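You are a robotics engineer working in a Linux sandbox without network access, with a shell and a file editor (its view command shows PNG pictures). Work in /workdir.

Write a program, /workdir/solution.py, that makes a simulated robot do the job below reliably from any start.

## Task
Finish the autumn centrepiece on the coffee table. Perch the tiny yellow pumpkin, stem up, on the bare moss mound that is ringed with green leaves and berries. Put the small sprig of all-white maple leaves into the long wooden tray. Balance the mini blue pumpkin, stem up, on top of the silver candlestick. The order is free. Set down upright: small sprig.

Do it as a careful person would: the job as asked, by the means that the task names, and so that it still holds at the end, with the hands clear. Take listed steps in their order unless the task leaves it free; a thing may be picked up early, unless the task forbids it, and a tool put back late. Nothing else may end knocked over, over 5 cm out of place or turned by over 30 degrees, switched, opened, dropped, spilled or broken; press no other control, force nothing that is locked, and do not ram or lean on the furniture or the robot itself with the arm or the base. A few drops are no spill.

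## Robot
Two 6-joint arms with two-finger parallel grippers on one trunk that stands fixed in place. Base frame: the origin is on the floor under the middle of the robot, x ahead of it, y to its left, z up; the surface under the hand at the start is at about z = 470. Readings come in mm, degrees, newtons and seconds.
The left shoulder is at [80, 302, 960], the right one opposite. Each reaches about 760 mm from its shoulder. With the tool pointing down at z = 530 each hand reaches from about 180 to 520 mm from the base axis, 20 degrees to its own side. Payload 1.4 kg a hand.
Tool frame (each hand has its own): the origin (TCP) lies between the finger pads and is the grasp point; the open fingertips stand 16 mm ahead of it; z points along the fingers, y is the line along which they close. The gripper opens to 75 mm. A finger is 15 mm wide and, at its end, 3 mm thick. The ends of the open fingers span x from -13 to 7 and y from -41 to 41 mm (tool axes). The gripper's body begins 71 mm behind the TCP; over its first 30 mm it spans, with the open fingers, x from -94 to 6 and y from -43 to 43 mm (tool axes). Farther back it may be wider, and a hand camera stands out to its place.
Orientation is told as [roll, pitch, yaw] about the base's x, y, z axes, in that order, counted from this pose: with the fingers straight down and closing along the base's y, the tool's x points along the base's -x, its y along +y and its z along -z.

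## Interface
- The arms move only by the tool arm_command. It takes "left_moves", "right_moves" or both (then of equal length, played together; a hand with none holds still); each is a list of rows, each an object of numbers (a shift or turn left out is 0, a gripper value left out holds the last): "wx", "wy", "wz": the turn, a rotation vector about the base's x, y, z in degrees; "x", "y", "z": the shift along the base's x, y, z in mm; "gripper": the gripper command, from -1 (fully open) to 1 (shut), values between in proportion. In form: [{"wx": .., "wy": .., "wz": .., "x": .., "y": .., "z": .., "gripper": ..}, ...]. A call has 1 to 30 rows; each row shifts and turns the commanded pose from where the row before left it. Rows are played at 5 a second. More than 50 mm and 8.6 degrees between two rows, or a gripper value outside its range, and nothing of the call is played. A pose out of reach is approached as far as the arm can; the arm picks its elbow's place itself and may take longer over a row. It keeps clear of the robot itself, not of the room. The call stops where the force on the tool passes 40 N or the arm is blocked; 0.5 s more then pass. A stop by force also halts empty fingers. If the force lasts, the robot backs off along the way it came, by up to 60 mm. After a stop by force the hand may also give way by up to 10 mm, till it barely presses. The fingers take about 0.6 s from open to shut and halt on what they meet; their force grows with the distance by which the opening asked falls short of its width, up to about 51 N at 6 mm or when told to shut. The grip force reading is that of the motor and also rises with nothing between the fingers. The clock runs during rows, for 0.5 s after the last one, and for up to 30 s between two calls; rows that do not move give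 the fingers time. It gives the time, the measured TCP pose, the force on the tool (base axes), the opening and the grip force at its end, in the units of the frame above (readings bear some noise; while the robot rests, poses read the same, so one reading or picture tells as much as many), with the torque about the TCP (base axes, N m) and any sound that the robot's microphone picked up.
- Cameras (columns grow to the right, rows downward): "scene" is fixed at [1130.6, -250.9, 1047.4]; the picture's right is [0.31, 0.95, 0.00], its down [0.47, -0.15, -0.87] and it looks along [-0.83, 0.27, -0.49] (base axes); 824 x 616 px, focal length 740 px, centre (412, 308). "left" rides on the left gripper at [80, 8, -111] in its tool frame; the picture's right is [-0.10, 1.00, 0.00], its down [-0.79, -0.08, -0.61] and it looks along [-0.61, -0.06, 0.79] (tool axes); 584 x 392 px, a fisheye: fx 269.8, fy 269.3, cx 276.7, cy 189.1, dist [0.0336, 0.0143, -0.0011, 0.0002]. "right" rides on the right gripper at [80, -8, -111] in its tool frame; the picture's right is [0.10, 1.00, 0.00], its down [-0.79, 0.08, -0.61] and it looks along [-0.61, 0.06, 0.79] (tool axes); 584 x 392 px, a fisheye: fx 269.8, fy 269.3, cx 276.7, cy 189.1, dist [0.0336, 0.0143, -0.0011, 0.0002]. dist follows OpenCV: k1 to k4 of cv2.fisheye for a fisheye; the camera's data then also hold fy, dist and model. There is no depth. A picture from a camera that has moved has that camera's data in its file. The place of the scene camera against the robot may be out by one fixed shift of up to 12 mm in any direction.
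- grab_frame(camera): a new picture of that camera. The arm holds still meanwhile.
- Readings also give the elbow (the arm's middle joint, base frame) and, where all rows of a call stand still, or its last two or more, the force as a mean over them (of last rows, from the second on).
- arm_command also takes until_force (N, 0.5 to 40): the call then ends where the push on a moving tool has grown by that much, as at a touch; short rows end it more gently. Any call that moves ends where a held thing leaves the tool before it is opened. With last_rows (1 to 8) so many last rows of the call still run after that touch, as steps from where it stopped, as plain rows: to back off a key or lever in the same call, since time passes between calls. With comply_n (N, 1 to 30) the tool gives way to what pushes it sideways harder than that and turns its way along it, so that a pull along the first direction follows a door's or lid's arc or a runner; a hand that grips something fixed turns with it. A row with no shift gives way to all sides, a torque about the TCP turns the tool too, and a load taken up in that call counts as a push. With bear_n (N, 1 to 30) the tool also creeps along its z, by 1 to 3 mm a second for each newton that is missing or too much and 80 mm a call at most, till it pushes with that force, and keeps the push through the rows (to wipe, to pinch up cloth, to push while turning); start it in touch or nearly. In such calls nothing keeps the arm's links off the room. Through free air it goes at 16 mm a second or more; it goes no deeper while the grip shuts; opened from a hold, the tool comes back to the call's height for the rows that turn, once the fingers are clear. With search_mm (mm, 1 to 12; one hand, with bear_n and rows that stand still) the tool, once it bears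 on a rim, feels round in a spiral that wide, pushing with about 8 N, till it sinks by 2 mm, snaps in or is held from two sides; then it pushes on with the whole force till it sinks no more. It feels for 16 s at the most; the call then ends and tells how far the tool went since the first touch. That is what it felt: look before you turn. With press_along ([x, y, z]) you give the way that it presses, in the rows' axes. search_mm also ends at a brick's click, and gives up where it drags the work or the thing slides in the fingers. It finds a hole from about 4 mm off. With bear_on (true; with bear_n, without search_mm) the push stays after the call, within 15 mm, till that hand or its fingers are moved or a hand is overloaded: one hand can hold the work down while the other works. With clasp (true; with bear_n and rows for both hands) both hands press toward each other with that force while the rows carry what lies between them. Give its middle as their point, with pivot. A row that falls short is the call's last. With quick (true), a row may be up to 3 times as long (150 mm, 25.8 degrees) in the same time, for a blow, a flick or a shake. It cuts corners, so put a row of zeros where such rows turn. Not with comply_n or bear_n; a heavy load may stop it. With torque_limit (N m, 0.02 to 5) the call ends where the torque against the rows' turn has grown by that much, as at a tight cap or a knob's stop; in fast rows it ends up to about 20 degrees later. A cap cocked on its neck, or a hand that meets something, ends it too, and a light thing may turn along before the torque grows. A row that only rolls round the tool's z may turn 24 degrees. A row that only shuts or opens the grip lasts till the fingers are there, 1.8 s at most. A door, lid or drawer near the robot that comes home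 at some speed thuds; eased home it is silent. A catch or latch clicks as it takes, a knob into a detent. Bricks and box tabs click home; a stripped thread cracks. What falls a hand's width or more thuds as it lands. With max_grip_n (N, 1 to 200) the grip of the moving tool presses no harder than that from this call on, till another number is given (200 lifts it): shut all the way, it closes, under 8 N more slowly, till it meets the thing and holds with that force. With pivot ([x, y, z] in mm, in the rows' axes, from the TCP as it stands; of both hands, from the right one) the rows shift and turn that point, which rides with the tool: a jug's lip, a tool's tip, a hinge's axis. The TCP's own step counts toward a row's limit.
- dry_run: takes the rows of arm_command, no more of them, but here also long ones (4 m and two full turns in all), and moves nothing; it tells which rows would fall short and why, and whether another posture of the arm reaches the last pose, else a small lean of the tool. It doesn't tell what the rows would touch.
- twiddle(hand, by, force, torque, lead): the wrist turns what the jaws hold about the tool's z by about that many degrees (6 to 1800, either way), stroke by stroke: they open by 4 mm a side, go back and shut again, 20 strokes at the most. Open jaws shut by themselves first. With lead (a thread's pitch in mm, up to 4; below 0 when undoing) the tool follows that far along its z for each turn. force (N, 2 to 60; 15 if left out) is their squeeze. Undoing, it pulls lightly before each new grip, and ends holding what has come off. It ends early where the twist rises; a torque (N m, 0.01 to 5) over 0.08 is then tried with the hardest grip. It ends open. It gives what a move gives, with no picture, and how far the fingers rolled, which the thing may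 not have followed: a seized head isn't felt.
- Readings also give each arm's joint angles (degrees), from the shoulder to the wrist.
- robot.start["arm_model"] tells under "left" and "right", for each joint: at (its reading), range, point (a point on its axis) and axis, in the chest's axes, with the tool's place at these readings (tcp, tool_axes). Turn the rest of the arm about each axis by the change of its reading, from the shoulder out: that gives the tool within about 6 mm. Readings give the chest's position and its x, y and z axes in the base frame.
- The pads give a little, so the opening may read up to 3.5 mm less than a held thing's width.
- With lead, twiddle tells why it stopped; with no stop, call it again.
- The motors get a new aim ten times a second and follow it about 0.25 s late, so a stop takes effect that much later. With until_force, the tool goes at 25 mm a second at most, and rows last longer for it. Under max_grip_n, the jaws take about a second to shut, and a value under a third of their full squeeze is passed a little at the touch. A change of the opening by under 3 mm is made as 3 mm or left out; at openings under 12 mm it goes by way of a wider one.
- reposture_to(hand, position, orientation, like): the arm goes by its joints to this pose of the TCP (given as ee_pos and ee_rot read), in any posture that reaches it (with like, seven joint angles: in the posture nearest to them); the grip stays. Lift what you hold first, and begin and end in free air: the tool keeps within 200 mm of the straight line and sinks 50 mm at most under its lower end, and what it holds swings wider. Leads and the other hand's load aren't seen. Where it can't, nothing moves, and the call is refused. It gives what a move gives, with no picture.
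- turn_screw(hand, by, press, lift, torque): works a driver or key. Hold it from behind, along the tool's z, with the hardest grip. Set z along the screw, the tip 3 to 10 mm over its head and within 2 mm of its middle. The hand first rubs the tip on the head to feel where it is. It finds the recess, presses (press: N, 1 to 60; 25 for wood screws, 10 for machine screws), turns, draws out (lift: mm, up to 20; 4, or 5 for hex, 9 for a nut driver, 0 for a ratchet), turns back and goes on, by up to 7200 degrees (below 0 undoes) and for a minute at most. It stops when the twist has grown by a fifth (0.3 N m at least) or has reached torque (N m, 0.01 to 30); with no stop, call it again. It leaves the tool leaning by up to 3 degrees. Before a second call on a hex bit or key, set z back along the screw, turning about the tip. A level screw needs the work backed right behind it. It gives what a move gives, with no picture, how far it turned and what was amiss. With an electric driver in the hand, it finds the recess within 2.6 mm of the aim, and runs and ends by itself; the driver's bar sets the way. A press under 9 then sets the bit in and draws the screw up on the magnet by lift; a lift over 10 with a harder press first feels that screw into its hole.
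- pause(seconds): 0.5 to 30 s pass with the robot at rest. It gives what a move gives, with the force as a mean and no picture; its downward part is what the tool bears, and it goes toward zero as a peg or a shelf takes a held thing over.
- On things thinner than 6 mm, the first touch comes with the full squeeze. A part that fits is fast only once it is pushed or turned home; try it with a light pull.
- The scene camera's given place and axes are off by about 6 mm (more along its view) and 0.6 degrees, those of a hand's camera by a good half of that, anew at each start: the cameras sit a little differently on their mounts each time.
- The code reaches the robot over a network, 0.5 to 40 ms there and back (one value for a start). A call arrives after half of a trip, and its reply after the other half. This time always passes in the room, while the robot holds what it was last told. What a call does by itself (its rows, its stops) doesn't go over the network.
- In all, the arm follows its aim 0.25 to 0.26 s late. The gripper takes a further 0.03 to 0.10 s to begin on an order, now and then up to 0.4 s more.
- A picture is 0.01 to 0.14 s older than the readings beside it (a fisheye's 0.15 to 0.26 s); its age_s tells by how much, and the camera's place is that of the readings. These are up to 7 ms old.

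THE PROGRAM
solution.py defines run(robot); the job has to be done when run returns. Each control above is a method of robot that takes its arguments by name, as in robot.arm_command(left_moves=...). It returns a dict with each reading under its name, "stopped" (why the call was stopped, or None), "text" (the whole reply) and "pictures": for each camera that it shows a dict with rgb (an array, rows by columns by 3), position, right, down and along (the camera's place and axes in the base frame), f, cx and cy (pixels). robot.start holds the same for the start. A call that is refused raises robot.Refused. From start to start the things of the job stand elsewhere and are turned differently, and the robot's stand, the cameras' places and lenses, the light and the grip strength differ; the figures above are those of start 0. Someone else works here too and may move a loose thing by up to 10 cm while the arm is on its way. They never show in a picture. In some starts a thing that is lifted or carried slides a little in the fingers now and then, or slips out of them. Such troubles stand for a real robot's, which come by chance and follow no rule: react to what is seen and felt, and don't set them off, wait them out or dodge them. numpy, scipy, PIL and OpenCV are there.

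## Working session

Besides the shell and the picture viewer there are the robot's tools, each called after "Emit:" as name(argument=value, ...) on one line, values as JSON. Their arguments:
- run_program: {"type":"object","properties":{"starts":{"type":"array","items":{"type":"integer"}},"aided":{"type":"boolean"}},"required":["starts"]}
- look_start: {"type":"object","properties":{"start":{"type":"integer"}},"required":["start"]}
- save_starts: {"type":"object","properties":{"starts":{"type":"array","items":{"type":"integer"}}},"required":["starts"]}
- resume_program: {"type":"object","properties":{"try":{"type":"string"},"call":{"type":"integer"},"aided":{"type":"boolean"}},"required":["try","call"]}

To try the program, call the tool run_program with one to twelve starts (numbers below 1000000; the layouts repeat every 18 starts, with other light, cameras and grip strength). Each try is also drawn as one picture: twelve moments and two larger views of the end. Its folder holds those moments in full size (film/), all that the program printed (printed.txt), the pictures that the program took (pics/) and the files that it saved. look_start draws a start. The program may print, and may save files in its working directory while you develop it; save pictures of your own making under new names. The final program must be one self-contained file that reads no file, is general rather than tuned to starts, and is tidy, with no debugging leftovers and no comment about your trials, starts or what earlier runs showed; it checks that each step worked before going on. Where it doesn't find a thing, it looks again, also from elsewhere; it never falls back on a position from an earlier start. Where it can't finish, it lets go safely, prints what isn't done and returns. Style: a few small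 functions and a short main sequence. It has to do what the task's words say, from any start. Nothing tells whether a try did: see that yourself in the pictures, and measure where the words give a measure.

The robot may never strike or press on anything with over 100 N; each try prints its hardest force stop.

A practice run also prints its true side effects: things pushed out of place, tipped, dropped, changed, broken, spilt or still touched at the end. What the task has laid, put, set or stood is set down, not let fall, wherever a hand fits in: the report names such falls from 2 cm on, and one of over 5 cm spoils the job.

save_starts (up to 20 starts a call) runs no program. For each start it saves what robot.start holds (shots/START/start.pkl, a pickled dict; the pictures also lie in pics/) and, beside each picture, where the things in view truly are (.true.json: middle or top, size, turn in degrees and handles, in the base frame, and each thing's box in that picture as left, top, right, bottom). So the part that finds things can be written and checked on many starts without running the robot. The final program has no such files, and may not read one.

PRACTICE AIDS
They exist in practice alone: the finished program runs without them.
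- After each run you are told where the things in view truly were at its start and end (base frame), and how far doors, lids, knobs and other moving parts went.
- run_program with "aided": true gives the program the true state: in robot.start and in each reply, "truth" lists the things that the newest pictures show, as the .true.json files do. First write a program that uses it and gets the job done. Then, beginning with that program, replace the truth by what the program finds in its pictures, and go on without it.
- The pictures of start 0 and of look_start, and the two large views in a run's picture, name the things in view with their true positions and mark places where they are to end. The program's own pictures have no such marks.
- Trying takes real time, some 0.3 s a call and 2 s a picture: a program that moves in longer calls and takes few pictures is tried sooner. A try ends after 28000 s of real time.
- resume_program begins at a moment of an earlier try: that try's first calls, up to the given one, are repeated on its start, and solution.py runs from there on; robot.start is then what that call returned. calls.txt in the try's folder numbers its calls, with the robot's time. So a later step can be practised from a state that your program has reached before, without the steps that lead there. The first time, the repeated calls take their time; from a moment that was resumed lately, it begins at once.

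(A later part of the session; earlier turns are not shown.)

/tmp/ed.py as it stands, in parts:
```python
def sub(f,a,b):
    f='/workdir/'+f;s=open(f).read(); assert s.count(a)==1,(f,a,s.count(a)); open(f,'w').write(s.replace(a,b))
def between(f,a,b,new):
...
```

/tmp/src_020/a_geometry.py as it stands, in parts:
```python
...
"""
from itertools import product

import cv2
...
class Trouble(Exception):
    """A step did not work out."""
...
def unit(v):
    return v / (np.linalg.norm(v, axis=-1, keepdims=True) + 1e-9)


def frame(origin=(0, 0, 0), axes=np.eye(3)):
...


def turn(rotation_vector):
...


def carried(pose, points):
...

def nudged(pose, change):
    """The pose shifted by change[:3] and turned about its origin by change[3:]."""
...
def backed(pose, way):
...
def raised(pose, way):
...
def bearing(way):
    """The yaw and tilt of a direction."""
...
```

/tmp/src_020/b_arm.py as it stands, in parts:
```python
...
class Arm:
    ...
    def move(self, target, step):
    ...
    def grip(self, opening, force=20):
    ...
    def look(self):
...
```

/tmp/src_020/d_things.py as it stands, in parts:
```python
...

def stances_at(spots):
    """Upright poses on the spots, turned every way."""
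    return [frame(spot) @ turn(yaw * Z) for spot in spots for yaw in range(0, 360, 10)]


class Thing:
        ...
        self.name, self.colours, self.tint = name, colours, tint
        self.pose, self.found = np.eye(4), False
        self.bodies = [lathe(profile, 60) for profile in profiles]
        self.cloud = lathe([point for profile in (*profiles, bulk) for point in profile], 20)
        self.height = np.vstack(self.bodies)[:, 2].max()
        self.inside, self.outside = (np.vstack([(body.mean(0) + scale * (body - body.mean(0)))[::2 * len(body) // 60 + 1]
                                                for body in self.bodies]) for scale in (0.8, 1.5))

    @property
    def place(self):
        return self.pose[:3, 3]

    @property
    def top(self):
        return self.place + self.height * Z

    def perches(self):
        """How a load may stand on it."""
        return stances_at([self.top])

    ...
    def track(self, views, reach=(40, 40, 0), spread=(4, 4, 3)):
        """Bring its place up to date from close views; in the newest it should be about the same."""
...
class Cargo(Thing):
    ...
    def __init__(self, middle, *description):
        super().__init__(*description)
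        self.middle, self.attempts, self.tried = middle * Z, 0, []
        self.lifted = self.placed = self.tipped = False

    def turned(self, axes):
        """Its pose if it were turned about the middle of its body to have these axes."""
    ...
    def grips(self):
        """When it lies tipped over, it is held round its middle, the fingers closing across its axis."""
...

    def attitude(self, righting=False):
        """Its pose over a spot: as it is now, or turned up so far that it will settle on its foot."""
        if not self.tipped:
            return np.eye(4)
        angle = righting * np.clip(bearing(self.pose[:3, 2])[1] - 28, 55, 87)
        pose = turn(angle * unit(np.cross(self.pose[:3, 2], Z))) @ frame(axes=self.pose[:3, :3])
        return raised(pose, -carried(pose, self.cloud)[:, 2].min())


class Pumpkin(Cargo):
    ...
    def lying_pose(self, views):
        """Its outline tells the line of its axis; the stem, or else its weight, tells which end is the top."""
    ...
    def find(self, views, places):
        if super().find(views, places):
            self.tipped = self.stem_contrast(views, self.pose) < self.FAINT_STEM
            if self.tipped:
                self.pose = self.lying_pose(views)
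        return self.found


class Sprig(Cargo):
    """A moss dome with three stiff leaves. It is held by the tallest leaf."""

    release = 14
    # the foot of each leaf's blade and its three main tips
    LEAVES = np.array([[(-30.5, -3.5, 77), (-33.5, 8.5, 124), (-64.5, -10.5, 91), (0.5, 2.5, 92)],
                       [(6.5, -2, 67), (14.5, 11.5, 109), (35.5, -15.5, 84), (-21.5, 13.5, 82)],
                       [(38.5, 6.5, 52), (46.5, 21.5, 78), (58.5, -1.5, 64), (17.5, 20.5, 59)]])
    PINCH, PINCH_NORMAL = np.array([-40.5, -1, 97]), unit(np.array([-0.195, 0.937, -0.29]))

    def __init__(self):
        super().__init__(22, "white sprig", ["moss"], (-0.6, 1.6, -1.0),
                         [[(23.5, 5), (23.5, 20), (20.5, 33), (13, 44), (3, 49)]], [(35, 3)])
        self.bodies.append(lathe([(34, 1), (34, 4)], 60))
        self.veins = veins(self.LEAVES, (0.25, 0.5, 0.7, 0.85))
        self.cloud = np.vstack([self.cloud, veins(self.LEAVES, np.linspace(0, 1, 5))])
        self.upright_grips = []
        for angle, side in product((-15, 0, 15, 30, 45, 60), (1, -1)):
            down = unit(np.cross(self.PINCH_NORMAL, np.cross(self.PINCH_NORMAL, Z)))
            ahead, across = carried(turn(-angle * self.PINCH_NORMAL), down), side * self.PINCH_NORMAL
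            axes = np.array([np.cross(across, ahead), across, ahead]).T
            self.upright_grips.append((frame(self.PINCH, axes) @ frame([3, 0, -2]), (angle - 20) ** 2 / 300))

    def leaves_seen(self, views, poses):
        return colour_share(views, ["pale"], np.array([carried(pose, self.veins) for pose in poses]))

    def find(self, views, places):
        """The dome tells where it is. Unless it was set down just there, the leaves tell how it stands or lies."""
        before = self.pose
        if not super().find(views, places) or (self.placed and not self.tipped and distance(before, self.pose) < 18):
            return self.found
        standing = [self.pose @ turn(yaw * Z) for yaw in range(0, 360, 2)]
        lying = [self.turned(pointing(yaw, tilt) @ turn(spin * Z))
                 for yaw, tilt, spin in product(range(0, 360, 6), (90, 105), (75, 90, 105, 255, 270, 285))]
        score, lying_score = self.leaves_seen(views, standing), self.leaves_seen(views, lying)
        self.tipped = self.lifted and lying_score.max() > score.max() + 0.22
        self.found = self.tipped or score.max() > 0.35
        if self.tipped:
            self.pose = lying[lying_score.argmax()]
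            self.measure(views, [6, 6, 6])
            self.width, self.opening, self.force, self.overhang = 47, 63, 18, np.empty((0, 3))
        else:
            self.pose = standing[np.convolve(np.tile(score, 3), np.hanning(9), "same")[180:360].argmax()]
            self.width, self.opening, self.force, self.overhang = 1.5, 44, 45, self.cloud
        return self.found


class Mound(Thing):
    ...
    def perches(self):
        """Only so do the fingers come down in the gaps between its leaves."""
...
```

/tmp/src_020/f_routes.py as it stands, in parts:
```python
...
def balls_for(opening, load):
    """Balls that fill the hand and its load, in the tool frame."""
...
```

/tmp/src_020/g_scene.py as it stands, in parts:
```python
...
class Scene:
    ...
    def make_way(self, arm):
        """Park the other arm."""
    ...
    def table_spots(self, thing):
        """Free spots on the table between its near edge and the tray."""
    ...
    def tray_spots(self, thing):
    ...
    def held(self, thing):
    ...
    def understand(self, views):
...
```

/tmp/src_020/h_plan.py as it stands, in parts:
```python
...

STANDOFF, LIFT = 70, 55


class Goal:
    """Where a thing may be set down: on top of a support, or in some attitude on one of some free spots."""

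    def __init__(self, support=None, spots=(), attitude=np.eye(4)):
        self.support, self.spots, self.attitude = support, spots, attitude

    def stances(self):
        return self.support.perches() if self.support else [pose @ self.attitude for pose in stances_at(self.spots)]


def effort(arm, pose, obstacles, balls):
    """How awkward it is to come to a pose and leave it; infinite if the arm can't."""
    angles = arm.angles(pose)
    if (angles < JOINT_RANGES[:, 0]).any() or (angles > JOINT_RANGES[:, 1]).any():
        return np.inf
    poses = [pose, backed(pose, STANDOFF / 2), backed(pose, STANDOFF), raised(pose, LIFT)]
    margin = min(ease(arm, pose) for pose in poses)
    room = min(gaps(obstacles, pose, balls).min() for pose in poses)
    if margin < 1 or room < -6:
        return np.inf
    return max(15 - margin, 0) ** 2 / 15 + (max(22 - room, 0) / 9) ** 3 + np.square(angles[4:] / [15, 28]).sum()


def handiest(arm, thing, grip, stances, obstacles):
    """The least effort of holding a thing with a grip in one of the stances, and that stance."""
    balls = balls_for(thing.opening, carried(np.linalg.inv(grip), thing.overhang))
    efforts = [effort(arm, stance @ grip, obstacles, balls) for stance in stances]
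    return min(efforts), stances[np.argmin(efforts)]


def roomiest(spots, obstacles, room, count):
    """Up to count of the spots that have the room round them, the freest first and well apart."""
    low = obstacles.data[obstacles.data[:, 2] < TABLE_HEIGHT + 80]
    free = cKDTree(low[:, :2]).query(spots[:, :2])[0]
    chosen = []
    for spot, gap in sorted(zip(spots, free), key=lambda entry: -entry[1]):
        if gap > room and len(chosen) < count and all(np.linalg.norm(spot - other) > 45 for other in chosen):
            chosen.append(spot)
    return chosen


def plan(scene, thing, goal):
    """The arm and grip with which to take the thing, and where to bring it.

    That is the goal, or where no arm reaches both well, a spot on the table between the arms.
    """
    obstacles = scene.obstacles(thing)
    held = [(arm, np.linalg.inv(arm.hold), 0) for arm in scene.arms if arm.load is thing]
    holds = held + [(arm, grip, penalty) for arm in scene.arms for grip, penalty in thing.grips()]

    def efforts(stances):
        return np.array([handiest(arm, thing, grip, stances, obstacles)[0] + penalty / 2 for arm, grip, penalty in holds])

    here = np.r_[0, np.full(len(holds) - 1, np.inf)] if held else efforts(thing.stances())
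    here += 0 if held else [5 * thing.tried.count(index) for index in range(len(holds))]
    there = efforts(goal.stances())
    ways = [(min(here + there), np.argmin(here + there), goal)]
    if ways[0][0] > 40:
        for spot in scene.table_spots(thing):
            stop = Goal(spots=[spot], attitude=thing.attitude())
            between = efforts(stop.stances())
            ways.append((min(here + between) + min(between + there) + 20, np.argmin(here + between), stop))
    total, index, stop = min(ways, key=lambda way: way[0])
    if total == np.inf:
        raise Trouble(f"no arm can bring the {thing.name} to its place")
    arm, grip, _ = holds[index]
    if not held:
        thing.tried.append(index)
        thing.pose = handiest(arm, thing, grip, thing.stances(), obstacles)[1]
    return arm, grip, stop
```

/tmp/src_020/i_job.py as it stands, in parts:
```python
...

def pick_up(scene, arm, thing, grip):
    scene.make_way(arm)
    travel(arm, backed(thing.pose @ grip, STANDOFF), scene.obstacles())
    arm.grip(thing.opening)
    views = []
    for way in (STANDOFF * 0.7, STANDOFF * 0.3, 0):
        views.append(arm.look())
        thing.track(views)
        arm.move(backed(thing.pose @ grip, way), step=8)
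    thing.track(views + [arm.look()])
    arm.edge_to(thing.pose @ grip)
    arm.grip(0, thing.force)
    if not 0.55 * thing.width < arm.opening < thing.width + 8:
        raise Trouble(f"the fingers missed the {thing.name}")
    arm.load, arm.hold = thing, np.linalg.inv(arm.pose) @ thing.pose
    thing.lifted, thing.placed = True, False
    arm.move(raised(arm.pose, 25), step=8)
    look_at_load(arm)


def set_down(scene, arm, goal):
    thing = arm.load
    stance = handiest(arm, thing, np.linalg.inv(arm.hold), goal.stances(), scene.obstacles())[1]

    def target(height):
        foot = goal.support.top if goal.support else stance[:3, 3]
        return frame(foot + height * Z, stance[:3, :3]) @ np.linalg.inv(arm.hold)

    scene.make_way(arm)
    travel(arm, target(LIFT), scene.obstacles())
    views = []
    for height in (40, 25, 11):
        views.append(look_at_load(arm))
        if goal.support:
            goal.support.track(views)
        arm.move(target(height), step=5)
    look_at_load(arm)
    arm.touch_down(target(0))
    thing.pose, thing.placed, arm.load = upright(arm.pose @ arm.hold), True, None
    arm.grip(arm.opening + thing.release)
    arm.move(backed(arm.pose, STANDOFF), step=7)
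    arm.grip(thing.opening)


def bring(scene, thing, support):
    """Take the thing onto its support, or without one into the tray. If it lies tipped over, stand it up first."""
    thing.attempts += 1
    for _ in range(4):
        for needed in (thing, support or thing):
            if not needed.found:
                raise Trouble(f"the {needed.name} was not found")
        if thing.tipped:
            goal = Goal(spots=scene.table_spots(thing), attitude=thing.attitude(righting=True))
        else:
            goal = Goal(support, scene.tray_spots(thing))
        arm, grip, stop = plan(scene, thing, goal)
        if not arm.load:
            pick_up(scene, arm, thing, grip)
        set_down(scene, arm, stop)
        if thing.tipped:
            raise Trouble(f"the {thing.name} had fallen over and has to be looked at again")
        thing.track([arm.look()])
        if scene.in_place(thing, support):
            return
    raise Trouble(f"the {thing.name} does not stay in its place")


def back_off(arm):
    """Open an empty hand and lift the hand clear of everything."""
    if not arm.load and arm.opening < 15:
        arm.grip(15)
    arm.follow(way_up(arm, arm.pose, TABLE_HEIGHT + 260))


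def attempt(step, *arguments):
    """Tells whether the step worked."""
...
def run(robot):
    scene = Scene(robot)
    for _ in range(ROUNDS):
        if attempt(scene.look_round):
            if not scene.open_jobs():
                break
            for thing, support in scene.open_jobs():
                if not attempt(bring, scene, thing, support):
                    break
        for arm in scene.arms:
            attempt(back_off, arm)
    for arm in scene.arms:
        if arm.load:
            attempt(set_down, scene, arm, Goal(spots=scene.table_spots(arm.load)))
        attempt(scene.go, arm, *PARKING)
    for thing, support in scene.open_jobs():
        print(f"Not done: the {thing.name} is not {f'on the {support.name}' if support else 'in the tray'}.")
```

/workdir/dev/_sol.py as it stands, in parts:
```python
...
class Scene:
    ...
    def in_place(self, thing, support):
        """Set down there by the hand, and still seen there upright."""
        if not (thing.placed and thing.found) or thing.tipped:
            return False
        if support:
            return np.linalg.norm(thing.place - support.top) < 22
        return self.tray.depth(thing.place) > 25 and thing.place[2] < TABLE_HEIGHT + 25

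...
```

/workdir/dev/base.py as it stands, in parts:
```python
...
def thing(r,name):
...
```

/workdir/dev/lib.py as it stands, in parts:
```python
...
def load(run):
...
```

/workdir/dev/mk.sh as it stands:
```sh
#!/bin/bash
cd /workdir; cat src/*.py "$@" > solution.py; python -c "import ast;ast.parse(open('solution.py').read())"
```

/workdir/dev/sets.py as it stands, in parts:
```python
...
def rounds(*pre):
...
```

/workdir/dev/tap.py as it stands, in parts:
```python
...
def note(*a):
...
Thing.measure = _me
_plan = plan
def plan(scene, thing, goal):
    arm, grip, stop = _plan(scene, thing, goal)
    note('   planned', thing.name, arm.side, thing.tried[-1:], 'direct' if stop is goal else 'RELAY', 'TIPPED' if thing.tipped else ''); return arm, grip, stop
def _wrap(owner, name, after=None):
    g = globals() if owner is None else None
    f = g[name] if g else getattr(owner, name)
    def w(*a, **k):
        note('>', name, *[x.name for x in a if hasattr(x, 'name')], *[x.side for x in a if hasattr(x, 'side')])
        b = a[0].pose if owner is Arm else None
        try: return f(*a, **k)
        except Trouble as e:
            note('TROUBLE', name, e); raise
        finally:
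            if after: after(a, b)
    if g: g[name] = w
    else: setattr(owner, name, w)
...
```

```bash
cd /workdir; PYTHONPATH=/tmp python - <<'EOF'
from ed import *
f='src/d_things.py'
sub(f,'''def stances_at(spots):
    """Upright poses on the spots, turned every way."""
    return [frame(spot) @ turn(yaw * Z) for spot in spots for yaw in range(0, 360, 10)]
''','''def stances_at(spots, attitude=np.eye(4)):
    """Poses on the spots, turned every way."""
    return [frame(spot) @ turn(yaw * Z) @ attitude for spot in spots for yaw in range(0, 360, 10)]
''')
sub(f,'''        self.lifted = self.placed = self.tipped = False
''','''        self.lifted = self.placed = self.tipped = False
        self.rest_pose = self.pose
''')
sub(f,'''    def attitude(self, righting=False):
        """Its pose over a spot: as it is now, or turned up so far that it will settle on its foot."""
        if not self.tipped:
            return np.eye(4)
        angle = righting * np.clip(bearing(self.pose[:3, 2])[1] - 28, 55, 87)
        pose = turn(angle * unit(np.cross(self.pose[:3, 2], Z))) @ frame(axes=self.pose[:3, :3])
        return raised(pose, -carried(pose, self.cloud)[:, 2].min())
''','''    def seated(self, grip):
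        """What becomes of a grip when the fingers shut."""
        return grip

    def attitude(self, righting=False):
        """Its pose over a spot: as it was found, or turned up so far that it will settle on its foot."""
        if not self.tipped:
            return np.eye(4)
        axes = self.rest_pose[:3, :3]
        angle = righting * np.clip(bearing(axes[:, 2])[1] - 28, 55, 87)
        pose = turn(angle * unit(np.cross(axes[:, 2], Z))) @ frame(axes=axes)
        return raised(pose, -carried(pose, self.cloud)[:, 2].min())
''')
sub(f,'''                self.pose = self.lying_pose(views)
''','''                self.pose = self.rest_pose = self.lying_pose(views)
''')
sub(f,'''            self.pose = lying[lying_score.argmax()]
''','''            self.pose = self.rest_pose = lying[lying_score.argmax()]
''')
between(f,'''        self.upright_grips = []
        for angle, side in''','''    def leaves_seen''','''        self.upright_grips = [(self.pinch(angle, side, skew), (angle - 20) ** 2 / 300 + 2.5 * skew)
                              for skew, angle, side in product((0, 12, 21), (-15, 0, 15, 30, 45, 60), (1, -1))]

    def pinch(self, angle, side, skew):
        """A grip on the leaf, swung by angle in the leaf's plane and by skew out of it."""
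        level = unit(np.cross(self.PINCH_NORMAL, Z))
        ahead = carried(turn(-angle * self.PINCH_NORMAL), np.cross(self.PINCH_NORMAL, level))
        across = side * self.PINCH_NORMAL
        axes = np.array([np.cross(across, ahead), across, ahead]).T
        return frame(self.PINCH) @ turn(skew * level) @ frame(axes=axes) @ frame([3, 0, -2])

    def seated(self, grip):
        """The fingers turn the leaf until it lies flat between them."""
        if self.tipped:
            return grip
        across = grip[:3, 1] * np.sign(grip[:3, 1] @ self.PINCH_NORMAL)
        return nudged(grip, np.r_[0, 0, 0, np.degrees(np.cross(across, self.PINCH_NORMAL))])

''')
f='src/h_plan.py'
between(f,'class Goal:','def effort','''class Goal:
    """Where a thing may be set down: on top of a support, or else in one of some poses."""

    def __init__(self, support=None, poses=()):
        self.support, self.poses = support, poses

    def stances(self):
        return self.support.perches() if self.support else self.poses


''')
between(f,'def handiest','def roomiest','''def efforts(arm, thing, grip, stances, obstacles):
    """The effort of holding a thing with a grip, for each of the stances."""
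    balls = balls_for(thing.opening, carried(np.linalg.inv(grip), thing.overhang))
    return np.array([effort(arm, stance @ grip, obstacles, balls) for stance in stances])


def handiest(arm, thing, grip, stances, obstacles):
    """The stance in which that effort is least."""
    costs = efforts(arm, thing, grip, stances, obstacles)
    if costs.min(initial=np.inf) == np.inf:
        raise Trouble(f"the {arm.side} arm can't get there with the {thing.name}")
    return stances[costs.argmin()]


''')
between(f,'def plan',None,'''def plan(scene, thing, goal):
    """The arm and grip with which to take the thing, and where to bring it.

    That is the goal, or where no arm reaches both well, a spot on the table between the arms.
    """
    obstacles = scene.obstacles(thing)

    def costs(hold, stances, shut):
        return hold.cost + efforts(hold.arm, thing, thing.seated(hold.grip) if shut else hold.grip, stances, obstacles)

    def able(holds, stances, shut):
        holds = [hold._replace(cost=costs(hold, stances, shut).min(initial=np.inf)) for hold in holds]
        return [hold for hold in holds if hold.cost < np.inf]

    holds = [Hold(arm, grip, drawback + 5 * thing.tries(arm, grip))
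             for arm in scene.arms for grip, drawback in thing.grips()]
    takes = ([Hold(arm, np.linalg.inv(arm.hold), 0) for arm in scene.arms if arm.load is thing]
             or able(holds, thing.stances(), shut=False))
    ways = [(hold, goal) for hold in able(takes, goal.stances(), shut=True)]
    if not any(hold.cost < 40 for hold, _ in ways):
        deliveries = able(holds, goal.stances(), shut=True)
        for spot in scene.table_spots(thing) if deliveries else []:
            stances = stances_at([spot], thing.attitude())
            onward = np.min([costs(hold, stances, shut=False) for hold in deliveries], axis=0) + 20
            for hold in takes:
                total = costs(hold, stances, shut=True) + (onward.min() if thing.round else onward)
                ways.append((hold._replace(cost=total.min()), Goal(poses=[stances[total.argmin()]])))
    if not any(hold.cost < np.inf for hold, _ in ways):
        raise Trouble(f"no arm can bring the {thing.name} to its place")
    return min(ways, key=lambda way: way[0].cost)


''')
EOF
grep -n "tried\|stances()" src/*.py
```

```text
src/d_things.py:102:        self.middle, self.attempts, self.tried = middle * Z, 0, []
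src/h_plan.py:71:             or able(holds, thing.stances(), shut=False))
src/h_plan.py:72:    ways = [(hold, goal) for hold in able(takes, goal.stances(), shut=True)]
src/h_plan.py:74:        deliveries = able(holds, goal.stances(), shut=True)
src/i_job.py:39:    stance = handiest(arm, thing, np.linalg.inv(arm.hold), goal.stances(), scene.obstacles())[1]
```

```bash
cd /workdir; PYTHONPATH=/tmp python - <<'EOF'
from ed import *
sub('src/a_geometry.py','from itertools import product\n','from collections import namedtuple\nfrom itertools import product\n')
f='src/h_plan.py'
between(f,'class Goal:','def effort(','''# an arm, its grip on a thing, and the stances in which it has to hold the thing, from first to last
Way = namedtuple("Way", "cost arm grip stances")


''')
sub(f,'''STANDOFF, LIFT = 70, 55


''','''STANDOFF, LIFT = 70, 55

''')
between(f,'def efforts(','def roomiest','''def efforts(way, thing, stances, obstacles, shut):
    """The cost of a way if it goes on to each of the stances, to take the thing or with the fingers shut on it."""
    grip = thing.seated(way.grip) if shut else way.grip
    balls = balls_for(thing.opening, carried(np.linalg.inv(grip), thing.overhang))
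    return way.cost + np.array([effort(way.arm, stance @ grip, obstacles, balls) for stance in stances])


def extended(ways, thing, stances, obstacles, shut=True, surcharge=0):
    """Those of the ways that can go on to one of the stances, each with its handiest one added."""
    priced = [(way, efforts(way, thing, stances, obstacles, shut) + surcharge) for way in ways]
    return [way._replace(cost=costs.min(), stances=[*way.stances, stances[costs.argmin()]])
            for way, costs in priced if np.isfinite(costs).any()]


''')
between(f,'def plan',None,'''def plan(scene, thing, goals):
    """The best way to take the thing, unless it is held, and to bring it to one of the goals.

    Where no arm reaches both well, the way ends on a spot of the table from which another one leads on.
    """
    obstacles = scene.obstacles(thing)
    holds = [Way(drawback + 5 * thing.tried.count((arm, grip.tolist())), arm, grip, [])
             for arm in scene.arms for grip, drawback in thing.grips()]
    takes = ([Way(0, arm, np.linalg.inv(arm.hold), []) for arm in scene.arms if arm.load is thing]
             or extended(holds, thing, thing.stances(), obstacles, shut=False))
    ways = extended(takes, thing, goals, obstacles)
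    if not any(way.cost < 40 for way in ways):
        deliveries = extended(holds, thing, goals, obstacles)
        for spot in scene.table_spots(thing) if takes and deliveries else []:
            stops = stances_at([spot], thing.attitude())
            onward = np.min([efforts(way, thing, stops, obstacles, shut=False) for way in deliveries], axis=0)
            ways += extended(takes, thing, stops, obstacles, surcharge=20 + (min(onward) if thing.round else onward))
    if not ways:
        raise Trouble(f"no arm can bring the {thing.name} to its place")
    return min(ways, key=lambda way: way.cost)


''')
f='src/i_job.py'
sub(f,'''def pick_up(scene, arm, thing, grip):
    scene.make_way(arm)
''','''def pick_up(scene, thing, way):
    arm, grip, thing.pose = way.arm, way.grip, way.stances[0]
    thing.tried.append((arm, grip.tolist()))
    scene.make_way(arm)
''')
sub(f,'''    for way in (STANDOFF * 0.7, STANDOFF * 0.3, 0):
        views.append(arm.look())
        thing.track(views)
        arm.move(backed(thing.pose @ grip, way), step=8)
''','''    for gap in (STANDOFF * 0.7, STANDOFF * 0.3, 0):
        views.append(arm.look())
        thing.track(views)
        arm.move(backed(thing.pose @ grip, gap), step=8)
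''')
sub(f,'''    arm.load, arm.hold = thing, np.linalg.inv(arm.pose) @ thing.pose
''','''    arm.load, arm.hold = thing, np.linalg.inv(thing.seated(np.linalg.inv(thing.pose) @ arm.pose))
''')
sub(f,'''def set_down(scene, arm, goal):
    thing = arm.load
    stance = handiest(arm, thing, np.linalg.inv(arm.hold), goal.stances(), scene.obstacles())[1]

    def target(height):
        foot = goal.support.top if goal.support else stance[:3, 3]
''','''def set_down(scene, arm, stance, support=None):
    thing = arm.load

    def target(height):
        foot = support.top if support else stance[:3, 3]
''')
sub(f,'''        if goal.support:
            goal.support.track(views)
''','''        if support:
            support.track(views)
''')
between(f,'''        if thing.tipped:
            goal =''','''        if thing.tipped:
            raise''','''        if thing.tipped:
            goals = stances_at(scene.table_spots(thing), thing.attitude(righting=True))
        else:
            goals = support.perches() if support else stances_at(scene.tray_spots(thing))
        if not scene.held(thing):
            pick_up(scene, thing, plan(scene, thing, goals))
        way = plan(scene, thing, goals)
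        direct = any(way.stances[-1] is goal for goal in goals)
        set_down(scene, way.arm, way.stances[-1], support if direct else None)
''')
sub(f,"thing.track([arm.look()])\n        if scene","thing.track([way.arm.look()])\n        if scene")
sub(f,'''def back_off(arm):''','''def put_aside(scene, arm):
    """Set the load down on any free spot of the table."""
    way = plan(scene, arm.load, stances_at(scene.table_spots(arm.load), arm.load.attitude()))
    set_down(scene, arm, way.stances[-1])


def back_off(arm):''')
sub(f,"attempt(set_down, scene, arm, Goal(spots=scene.table_spots(arm.load)))","attempt(put_aside, scene, arm)")
f='src/d_things.py'
sub(f,'''    def stances(self):
        return [self.pose]

''','''    def stances(self):
        """The poses that it may be said to have now."""
        return stances_at([self.place]) if self.round else [self.pose]

''')
sub(f,'''    def stances(self):
        return [self.pose] if self.tipped else stances_at([self.place])
''','''    @property
    def round(self):
        return not self.tipped
''')
sub(f,"    release = 14\n","    release, round = 14, False\n")
f='dev/tap.py'
between(f,'_plan = plan','def _wrap','''_plan = plan
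def plan(scene, thing, goals):
    t0 = _time.process_time(); way = _plan(scene, thing, goals)
    k = [i for i, (g, _) in enumerate(thing.grips()) if np.allclose(g, way.grip)]
    note('   planned', thing.name, way.arm.side, k, 'cost %.0f' % way.cost, 'direct' if any(way.stances[-1] is g for g in goals) else 'RELAY', 'TIPPED' if thing.tipped else '', '%.1fs' % (_time.process_time() - t0)); return way
''')
EOF
dev/mk.sh dev/tap.py; cat dev/lib.py | head -40; cat > dev/t_why.py <<'EOF'
from sets import *
import time
for run,k,sc,V,T in rounds('020_start118'):
    if k<50: continue
    sc.understand(V);th=sc.sprig;print(th.place,bearing(th.pose[:3,0]),[t.place for t in sc.loose],sc.edge)
    goals=stances_at(sc.tray_spots(th));t=time.time()
    w=plan(sc,th,goals);print(w.cost,w.arm.side,[i for i,(g,_) in enumerate(th.grips()) if np.allclose(g,w.grip)],any(w.stances[-1] is g for g in goals),time.time()-t)
    break
EOF
cd dev; python t_why.py
```

```text
import glob,pickle,sys,time
src=''.join(open(f).read() for f in sorted(glob.glob('/workdir/src/*.py')))
import os
if open('/workdir/dev/_sol.py').read()!=src:
    open(f'/tmp/_sol{os.getpid()}','w').write(src);os.system(f'cp /tmp/_sol{os.getpid()} /workdir/dev/_s{os.getpid()}; mv /workdir/dev/_s{os.getpid()} /workdir/dev/_sol.py')
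from _sol import *
import _sol
from cam import bright,draw,grid
np.set_printoptions(precision=1,suppress=True,linewidth=200)
class Fake:
    def __init__(s,start): s.start=start
def dots(im,uv,col=(255,0,0),r=1):
    for u in uv:
        if np.isfinite(u).all() and abs(u).max()<3000: cv2.circle(im,tuple(np.round(u*16).astype(int)),int(r*16),col,-1,cv2.LINE_AA,4)
from kin import truth
def load(run):
    L=pickle.load(open(f'/workdir/runs/{run}/log.pkl','rb'));st=L[0][2];rb=Fake(st)
    arms={h:Arm(rb,h) for h in('left','right')};V=[];tr=[]
    for h in arms: V.append(View(arms[h],st['pictures'][h]))
    for n,kw,r in L[1:]:
        if n=='arm_command':
            for h in arms:
                if h+'_moves' in kw: arms[h].reading=r
        if n=='grab_frame' and kw['camera'] in arms:
            v=View(arms[kw['camera']],r['pictures'][kw['camera']]);v.truth={t['name']:t for t in r.get('truth',[])};v.width=v.arm.opening;V.append(v)
    return list(arms.values()),V,L
[244.6 176.3 470.6] [78. 90.] [array([244.6, 176.3, 470.6]), array([349.1, 285.8, 469.8]), array([ 337.7, -105.2,  469.8]), array([ 345.2, -283.7,  471. ])] 135
54.789911268165646 right [28] True 26.75716209411621
```

```bash
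cd /workdir; cat > dev/skew.py <<'EOF'


_si = Sprig.__init__
def _si2(self):
    _si(self); self.upright_grips = [(g, d - 52 + (1000 if i < 24 else 0)) for i, (g, d) in enumerate(self.upright_grips)]
Sprig.__init__ = _si2
EOF
dev/mk.sh dev/tap.py dev/skew.py; cat dev/t_log.sh; cat dev/show.py
```

```text
#!/bin/bash
# t_log.sh RUN WORD : condensed log of one thing
grep -h "$2\|off by\|TROUBLE\|sank" ../runs/$1/notes.txt | grep -v "> pick_up" | awk '!/track/ {if(t)print t; t=""; print} /track/ {t=$0}' | sed 's/np.int64//; s/  */ /g; s/moved \[[^]]*\]//' | cut -c1-120
from lib import *
# show.py RUN [first call] [last call] : tracked views with model outlines
run=sys.argv[1];lo=int(sys.argv[2]) if len(sys.argv)>2 else 0;hi=int(sys.argv[3]) if len(sys.argv)>3 else 9999
L=pickle.load(open(f'/workdir/runs/{run}/log.pkl','rb'));P=pickle.load(open(f'/workdir/runs/{run}/poses.pkl','rb'))
sc=Scene(Fake(L[0][2]));TH={t.name:t for t in(*sc.loose,sc.mound)};ims={}
for k,name,pose,hand,cam,free in P:
    if not lo<=k<=hi: continue
    c=L[k][1]['camera'];p=L[k][2]['pictures'][c];v=View.__new__(View);v.lens=p;v.camera=cam
    im=ims.setdefault(k,bright(p['rgb'],.6));fr=np.unpackbits(free)[:392*584].reshape(392,584)
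    cv2.drawContours(im,cv2.findContours(fr,cv2.RETR_LIST,cv2.CHAIN_APPROX_NONE)[0],-1,(0,0,255),1)
    th=TH[name]
    for b in th.bodies: dots(im,v.project(silhouette(carried(pose,b),cam[:3,3])[0]),(255,0,0),.8)
    if th is sc.sprig: dots(im,v.project(carried(pose,th.LEAVES.reshape(-1,3))),(0,255,0),1.5);dots(im,v.project(carried(pose,[th.PINCH])),(255,0,255),2)
    cv2.putText(im,str(k),(5,20),0,.6,(255,255,0))
grid(list(ims.values()),3,'/workdir/pics/m.png')
```

Emit:
run_program(starts=[118,126,127,129], aided=true)

```text
start 118: the program ran to its end; ended at 327 s after 183 calls; force stops 0; side effects: none; picture: runs/021_start118/film.png
truly, at the start (base frame, mm): tiny yellow pumpkin middle [359.0, 284.0, 494.0], turned -87.0 degrees; moss mound with leaves and berries middle [612.0, 219.0, 538.0], turned -90.0 degrees; white leaf pick middle [335.0, 149.0, 530.0], turned 75.0 degrees; centre tray top [614.0, -65.0, 478.0], turned -90.0 degrees; mini pumpkin middle [345.0, -105.0, 500.0], turned 67.0 degrees; candlestick middle [351.0, -283.0, 540.0], turned 34.0 degrees; small mint pumpkin middle [612.0, -198.0, 567.0], turned -90.0 degrees; pine cone middle [544.0, 248.0, 502.0], turned 160.0 degrees; large acorn middle [533.0, 189.0, 491.0], turned 53.0 degrees; pine cone middle [545.0, 135.0, 502.0], turned -90.0 degrees; pine cone middle [545.0, -151.0, 502.0], turned 10.0 degrees; pine cone middle [534.0, -109.0, 497.0], turned -40.0 degrees; pine cone middle [548.0, -250.0, 502.0], turned 60.0 degrees; pearl pumpkin middle [602.0, -76.0, 548.0], turned -90.0 degrees; pine cone middle [535.0, -36.0, 499.0], turned -90.0 degrees; large acorn middle [537.0, -312.0, 491.0], turned 127.0 degrees
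truly, at the end (base frame, mm): tiny yellow pumpkin middle [616.0, 210.0, 568.0], turned -98.0 degrees; moss mound with leaves and berries middle [612.0, 219.0, 538.0], turned -90.0 degrees; white leaf pick middle [605.0, -327.0, 538.0], turned 2.0 degrees; centre tray top [614.0, -65.0, 478.0], turned -90.0 degrees; mini pumpkin middle [348.0, -282.0, 640.0], turned 27.0 degrees; candlestick middle [351.0, -283.0, 540.0], turned 34.0 degrees; pine cone middle [553.0, -370.0, 502.0], turned 110.0 degrees; large acorn middle [537.0, -312.0, 491.0], turned 127.0 degrees; pine cone middle [544.0, 248.0, 502.0], turned 160.0 degrees
Trouble: the right arm did not get where it was sent.

start 126: the program ran to its end; ended at 914 s after 469 calls; force stops 0; side effects: yellow pumpkin tipped; berry pick tipped; tray cone tipped; berry pick was pushed out of place; yellow pumpkin is still touched; yellow pumpkin was dropped, not set down; picture: runs/021_start126/film.png
truly, at the start (base frame, mm): tiny yellow pumpkin middle [322.0, 397.0, 494.0], turned 176.0 degrees; moss mound with leaves and berries middle [463.0, 269.0, 538.0], turned -90.0 degrees; white leaf pick middle [293.0, 188.0, 530.0], turned 99.0 degrees; mini pumpkin middle [299.0, 9.0, 500.0], turned -13.0 degrees; candlestick middle [291.0, -251.0, 540.0], turned -171.0 degrees; pine cone middle [395.0, 298.0, 502.0], turned 160.0 degrees; large acorn middle [384.0, 239.0, 491.0], turned 53.0 degrees; pine cone middle [396.0, 185.0, 502.0], turned -90.0 degrees; pine cone middle [540.0, 302.0, 502.0], turned 50.0 degrees; pine cone middle [539.0, 195.0, 502.0], turned 0.0 degrees; pine cone middle [399.0, 55.0, 502.0], turned -40.0 degrees; pearl pumpkin middle [453.0, -26.0,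 548.0], turned -90.0 degrees; small mint pumpkin middle [463.0, -148.0, 567.0], turned -90.0 degrees; pine cone middle [386.0, 14.0, 499.0], turned -90.0 degrees; pine cone middle [385.0, -59.0, 497.0], turned -40.0 degrees; pine cone middle [396.0, -101.0, 502.0], turned 10.0 degrees
truly, at the end (base frame, mm): tiny yellow pumpkin middle [97.0, 148.0, 73.0], turned -149.0 degrees; moss mound with leaves and berries middle [433.0, 111.0, 537.0], turned -149.0 degrees; white leaf pick middle [525.0, 86.0, 538.0], turned 68.0 degrees; centre tray top [465.0, -15.0, 478.0], turned -90.0 degrees; mini pumpkin middle [288.0, -253.0, 640.0], turned 8.0 degrees; candlestick middle [291.0, -251.0, 540.0], turned -171.0 degrees; pine cone middle [394.0, 299.0, 502.0], turned 163.0 degrees; pine cone middle [404.0, -320.0, 502.0], turned 110.0 degrees; large acorn middle [384.0, 239.0, 491.0], turned 53.0 degrees; large acorn middle [388.0, -262.0, 491.0], turned 127.0 degrees; pine cone middle [540.0, 302.0, 502.0], turned 50.0 degrees; pine cone middle [532.0, -324.0, 502.0], turned -50.0 degrees; pine cone middle [385.0, 179.0, 502.0], turned -93.0 degrees; pine cone middle [399.0, -200.0, 502.0], turned 60.0 degrees
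Trouble: the left arm did not get where it was sent.
Trouble: the left arm did not get where it was sent.
Trouble: the left arm did not get where it was sent.
Trouble: the left arm did not get where it was sent.
Trouble: the left arm did not get where it was sent.
Trouble: the left arm did not get where it was sent.
Trouble: the moss mound is not where it should be.
Trouble: the yellow pumpkin is not where it should be.
Trouble: the yellow pumpkin was not found.
Trouble: the yellow pumpkin was not found.
Trouble: the yellow pumpkin was not found.
Trouble: the yellow pumpkin was not found.
Trouble: the yellow pumpkin was not found.
Not done: the yellow pumpkin is not on the moss mound.

start 127: the program ran to its end; ended at 398 s after 219 calls; force stops 0; side effects: none; picture: runs/021_start127/film.png
truly, at the start (base frame, mm): tiny yellow pumpkin middle [307.0, 287.0, 494.0], turned -11.0 degrees; moss mound with leaves and berries middle [579.0, 272.0, 538.0], turned -90.0 degrees; white leaf pick middle [388.0, 111.0, 530.0], turned -97.0 degrees; mini pumpkin middle [411.0, -27.0, 500.0], turned 39.0 degrees; candlestick middle [347.0, -208.0, 540.0], turned 23.0 degrees; small mint pumpkin middle [579.0, -145.0, 567.0], turned -90.0 degrees; pine cone middle [512.0, -98.0, 502.0], turned 10.0 degrees; pine cone middle [501.0, -56.0, 497.0], turned -40.0 degrees; pine cone middle [515.0, -197.0, 502.0], turned 60.0 degrees; pearl pumpkin middle [569.0, -23.0, 548.0], turned -90.0 degrees; pine cone middle [502.0, 17.0, 499.0], turned -90.0 degrees; large acorn middle [504.0, -259.0, 491.0], turned 127.0 degrees; low moss mound with white leaves middle [589.0, -143.0, 541.0], turned -90.0 degrees; pine cone middle [515.0, 58.0, 502.0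], turned -40.0 degrees; pine cone middle [520.0, -317.0, 502.0], turned 110.0 degrees; centrepiece tray middle [581.0, -12.0, 492.0], turned -90.0 degrees
truly, at the end (base frame, mm): tiny yellow pumpkin middle [583.0, 264.0, 568.0], turned -13.0 degrees; moss mound with leaves and berries middle [579.0, 272.0, 538.0], turned -90.0 degrees; white leaf pick middle [520.0, 107.0, 538.0], turned -14.0 degrees; mini pumpkin middle [343.0, -209.0, 640.0], turned 19.0 degrees; candlestick middle [347.0, -208.0, 540.0], turned 23.0 degrees; pine cone middle [520.0, -317.0, 502.0], turned 110.0 degrees; pine cone middle [511.0, 301.0, 502.0], turned 160.0 degrees; large acorn middle [504.0, -259.0, 491.0], turned 127.0 degrees; large acorn middle [500.0, 242.0, 491.0], turned 53.0 degrees
Trouble: the white sprig is not where it should be.
Trouble: the left arm did not get where it was sent.

start 129: the program ran to its end; ended at 315 s after 181 calls; force stops 0; side effects: none; picture: runs/021_start129/film.png
truly, at the start (base frame, mm): tiny yellow pumpkin middle [429.0, 395.0, 494.0], turned -115.0 degrees; moss mound with leaves and berries middle [579.0, 401.0, 538.0], turned -90.0 degrees; white leaf pick middle [341.0, 257.0, 530.0], turned 8.0 degrees; mini pumpkin middle [285.0, 33.0, 500.0], turned -50.0 degrees; candlestick middle [399.0, 51.0, 540.0], turned -74.0 degrees; large acorn middle [500.0, 371.0, 491.0], turned 53.0 degrees; pine cone middle [511.0, 430.0, 502.0], turned 160.0 degrees; pine cone middle [512.0, 317.0, 502.0], turned -90.0 degrees; small mint pumpkin middle [579.0, -16.0, 567.0], turned -90.0 degrees; pine cone middle [512.0, 32.0, 502.0], turned 10.0 degrees; pine cone middle [501.0, 73.0, 497.0], turned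 -40.0 degrees; pine cone middle [515.0, -68.0, 502.0], turned 60.0 degrees; pine cone middle [515.0, 187.0, 502.0], turned -40.0 degrees; large acorn middle [504.0, -130.0, 491.0], turned 127.0 degrees; pine cone middle [502.0, 146.0, 499.0], turned -90.0 degrees; pearl pumpkin middle [569.0, 107.0, 548.0], turned -90.0 degrees
truly, at the end (base frame, mm): tiny yellow pumpkin middle [584.0, 392.0, 568.0], turned -149.0 degrees; moss mound with leaves and berries middle [579.0, 401.0, 538.0], turned -90.0 degrees; white leaf pick middle [590.0, 228.0, 538.0], turned 3.0 degrees; centre tray top [581.0, 117.0, 478.0], turned -90.0 degrees; mini pumpkin middle [402.0, 50.0, 640.0], turned -30.0 degrees; candlestick middle [399.0, 51.0, 540.0], turned -74.0 degrees; pine cone middle [511.0, 430.0, 502.0], turned 160.0 degrees; large acorn middle [500.0, 371.0, 491.0], turned 53.0 degrees; pine cone middle [512.0, 317.0, 502.0], turned -90.0 degrees
Trouble: the left arm did not get where it was sent.
```

```bash
cd /workdir/dev; for s in 118 127 129; do echo == $s; ./t_log.sh 021_start$s sprig | head -30; done; echo == 126; ./t_log.sh 021_start126 "planned\|sprig" | head -90
```

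```text
== 118
12 off by 5.1 {} 21
26 white sprig True [326.9 156.7 468.9] 0.79
26 planned white sprig right [28] cost 3 direct 1.6s
29 off by 5.2 {} 36
37 track white sprig [326.8 153.9 476.6]  m 0.80 err [-10.2 -0.8 6.6] tilt 0 w 45.1
40 off by 15.8 {'tolerance': 12} 4
40 TROUBLE pick_up the right arm did not get where it was sent
42 off by 5.3 {} 8
47 off by 5.8 {} 12
53 off by 6.1 {} 21
67 white sprig True [326.8 153.9 476.6] 0.80
67 planned white sprig right [] cost 1 direct 0.1s
69 off by 8.1 {} 20
71 off by 5.3 {'tolerance': 12} 3
84 sank [ 0.2 0.3 -13.3 -0. -0.3 0.2] foot [ 599.7 -313.3 475.1] [-2.9, -0.4, 3.0] [ 2.3 82.2 50. 16. -13.6 -13.7]
88 track white sprig [ 596.4 -309.3 476.2]  m 0.45 err [-14.7 17.9 -1.8] tilt 0 w 44.3
90 off by 5.0 {} 26
109 off by 5.3 {'tolerance': 12} 4
117 sank [ -0.9 -1.3 -10.7 0.3 0.2 -0.3] foot [607.8 215.2 544.7] [1.4, -0.6, 1.1] [-7.6 87.1 42. 10.5 -5.8 11.8]
124 off by 6.1 {} 33
150 sank [ -1.5 -0.5 -12.3 -0.1 0.6 -0. ] foot [ 342.1 -284.7 611. ] [-1.1, -0.2, 0.3] [ 3.1 47.6 119. -13.1 -0.8 3.1]
152 off by 5.4 {'tolerance': 12} 10
181 white sprig True [ 605.6 -327.7 472.5] 0.53
== 127
25 off by 6.0 {} 21
26 white sprig True [385. 99.9 469. ] 0.76
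26 planned white sprig left [28] cost 6 direct 2.4s
29 track white sprig [385. 99.9 469. ]  m 0.00 err [93.3 23.9 -1. ] tilt 0 w 44.1
29 TROUBLE pick_up the white sprig is not where it should be
57 white sprig True [289.4 73. 468.8] 0.69
57 planned white sprig left [26] cost 7 direct 1.2s
66 track white sprig [291. 76. 475.6]  m 0.79 err [-0.6 -0. 5.6] tilt 0 w 44.1
71 off by 15.8 {'tolerance': 12} 4
71 TROUBLE pick_up the left arm did not get where it was sent
100 white sprig True [291. 76. 475.6] 0.79
100 planned white sprig left [] cost 4 direct 0.1s
115 sank [ 0.9 -1.2 -5.7 0. -0.1 -0.1] foot [535. 117.3 483.2] [5.7, -1.6, -1.3] [-16.7 87.6 39.2 35.7 -16.6 -18.6]
119 track white sprig [519.1 122.8 479.2]  m 0.48 err [-6.6 17.8 1.2] tilt 0 w 44.5
121 off by 5.0 {} 33
153 sank [ 2.1 0.1 -12.4 -0. -0.1 -0.1] foot [588. 256.6 540.4] [2.3, 0.0, 0.9] [-4.1 87.4 39.5 20. -6. 16.4]
186 sank [ 1.4 0.3 -11.2 0.2 -0.2 0.2] foot [ 342.4 -215. 612.1] [0.9, -0.1, 1.7] [ 17.1 48. 116.2 -9.5 0.5 -3. ]
208 off by 5.5 {} 18
217 white sprig True [524.9 98.6 474.6] 0.51
== 129
6 off by 5.1 {} 12
26 white sprig True [344.1 253.4 469.3] 0.79
26 planned white sprig left [28] cost 3 direct 1.0s
35 track white sprig [340.2 255.5 475.5]  m 0.85 err [-6.8 -1.9 5.5] tilt 0 w 44.0
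37 off by 15.8 {'tolerance': 12} 4
37 TROUBLE pick_up the left arm did not get where it was sent
60 off by 5.9 {} 11
65 white sprig True [340.2 255.5 475.5] 0.85
65 planned white sprig left [] cost 1 direct 0.1s
72 off by 5.5 {'tolerance': 12} 4
80 off by 6.1 {} 1
81 sank [ -0.4 1. -14.8 0.2 0.6 -0.5] foot [588.6 237.6 476.3] [4.3, -0.7, -0.5] [ -4. 79. 57.9 9.4 -11.6 -20.1]
85 track white sprig [587.3 234.5 476.9]  m 0.61 err [-8.7 6.7 -1.1] tilt 0 w 44.3
113 sank [ 0.9 -0.3 -13.8 -0. -0.3 -0.3] foot [587.6 385.2 542.2] [4.9, 1.1, -0.3] [ 11.9 85.5 44.6 15.4 -17.5 39.8]
115 off by 7.0 {'tolerance': 12} 10
119 off by 5.2 {} 34
147 sank [ -0.7 0.2 -10.2 0.3 0.3 0.2] foot [395.8 46. 610.8] [-0.5, 0.4, 0.4] [-37.1 61.7 79.4 13.3 -0.5 3.1]
149 off by 6.0 {'tolerance': 12} 11
154 off by 5.1 {} 28
168 off by 5.4 {} 8
179 white sprig True [587.3 227.3 480.5] 0.37
== 126
8 off by 5.1 {} 11
26 white sprig True [274. 200.9 469.7] 0.61
26 planned white sprig left [27] cost 6 direct 3.3s
35 track white sprig [277.2 189.9 466.4]  m 0.59 err [-15.3 -4.1 -3.6] tilt 0 w 44.0
39 off by 15.0 {'tolerance': 12} 4
39 TROUBLE pick_up the left arm did not get where it was sent
42 off by 6.7 {} 27
53 off by 5.0 {} 21
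55 off by 5.1 {} 13
56 off by 6.6 {} 9
60 off by 5.2 {} 12
62 off by 5.8 {} 15
67 white sprig True [277.2 189.9 466.4] 0.59
67 planned white sprig left [] cost 2 direct 0.2s
72 off by 12.3 {'tolerance': 12} 3
72 TROUBLE set_down the left arm did not get where it was sent
73 off by 11.1 {} 7
95 off by 5.7 {} 13
100 white sprig True [450.7 165.7 516.1] 0.59
100 planned white sprig left [] cost 2 direct 0.2s
101 off by 23.4 {} 25
103 off by 24.3 {'tolerance': 12} 8
103 TROUBLE set_down the left arm did not get where it was sent
104 off by 42.0 {} 6
104 TROUBLE back_off the left arm did not get where it was sent
131 white sprig True [467.5 171.8 548.2] 0.59
131 planned white sprig left [] cost 3 direct 0.1s
132 off by 10.1 {} 25
134 off by 12.9 {'tolerance': 12} 4
134 TROUBLE set_down the left arm did not get where it was sent
135 off by 15.3 {} 7
137 off by 7.1 {} 26
157 off by 7.0 {} 14
162 white sprig True [428.5 135.7 529.4] 0.59
162 planned white sprig left [] cost 15 direct 0.0s
163 off by 5.3 {} 26
169 off by 11.3 {'tolerance': 12} 3
175 sank [-0.9 -0.6 -2.1 -0.6 -0.7 -0.3] foot [495.5 101.4 496.7] [-5.5, -1.4, 9.3] [-36.3 76.5 63.1 10.7 5.8 72.6]
177 off by 8.8 {'tolerance': 12} 11
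179 track white sprig [493.6 103.6 493.7]  m 0.35 err [-31.1 11.2 15.7] tilt 0 w 43.7
179 planned yellow pumpkin left [3] cost 11 direct 0.3s
196 planned yellow pumpkin left [] cost 8 direct 0.0s
202 off by 6.7 {'tolerance': 12} 4
204 off by 15.3 {'tolerance': 12} 4
204 TROUBLE set_down the left arm did not get where it was sent
205 off by 10.0 {} 9
207 off by 5.1 {} 24
232 white sprig True [506.9 107.5 475.8] 0.40
232 planned yellow pumpkin left [] cost 10 direct 0.0s
236 TROUBLE set_down the moss mound is not where it should be
261 off by 5.5 {} 12
264 white sprig True [511. 100.2 471.8] 0.42
264 planned yellow pumpkin left [] cost 10 direct 0.0s
283 sank [ 2.7 -1.5 -22.4 0.1 -0.3 -0.1] foot [380.4 150.8 528.3] [0.8, 0.0, 1.1] [-24.8 66.4 103.8 -23.9 -2.3 6.2]
303 off by 5.2 {} 13
308 off by 5.7 {} 12
315 white sprig True [508. 99.4 479.1] 0.43
315 planned blue pumpkin right [1] cost 3 direct 0.9s
333 off by 5.6 {'tolerance': 12} 4
334 planned blue pumpkin right [] cost 1 direct 0.0s
350 sank [ 0.5 0.3 -13.2 -0.2 -0. -0.2] foot [ 273.4 -245.3 608.3] [-0.5, 0.3, 1.4] [ 19.9 48.5 123.1 -5.3 -0.4 -30. ]
381 white sprig True [405.4 135.8 487.3] 0.45
397 off by 5.2 {} 11
409 white sprig True [409.2 137.8 481. ] 0.46
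417 off by 6.3 {} 12
437 white sprig True [409.9 136.7 488.2] 0.41
438 off by 6.0 {} 3
464 off by 5.2 {} 21
465 white sprig True [405.4 139. 487.8] 0.45
```

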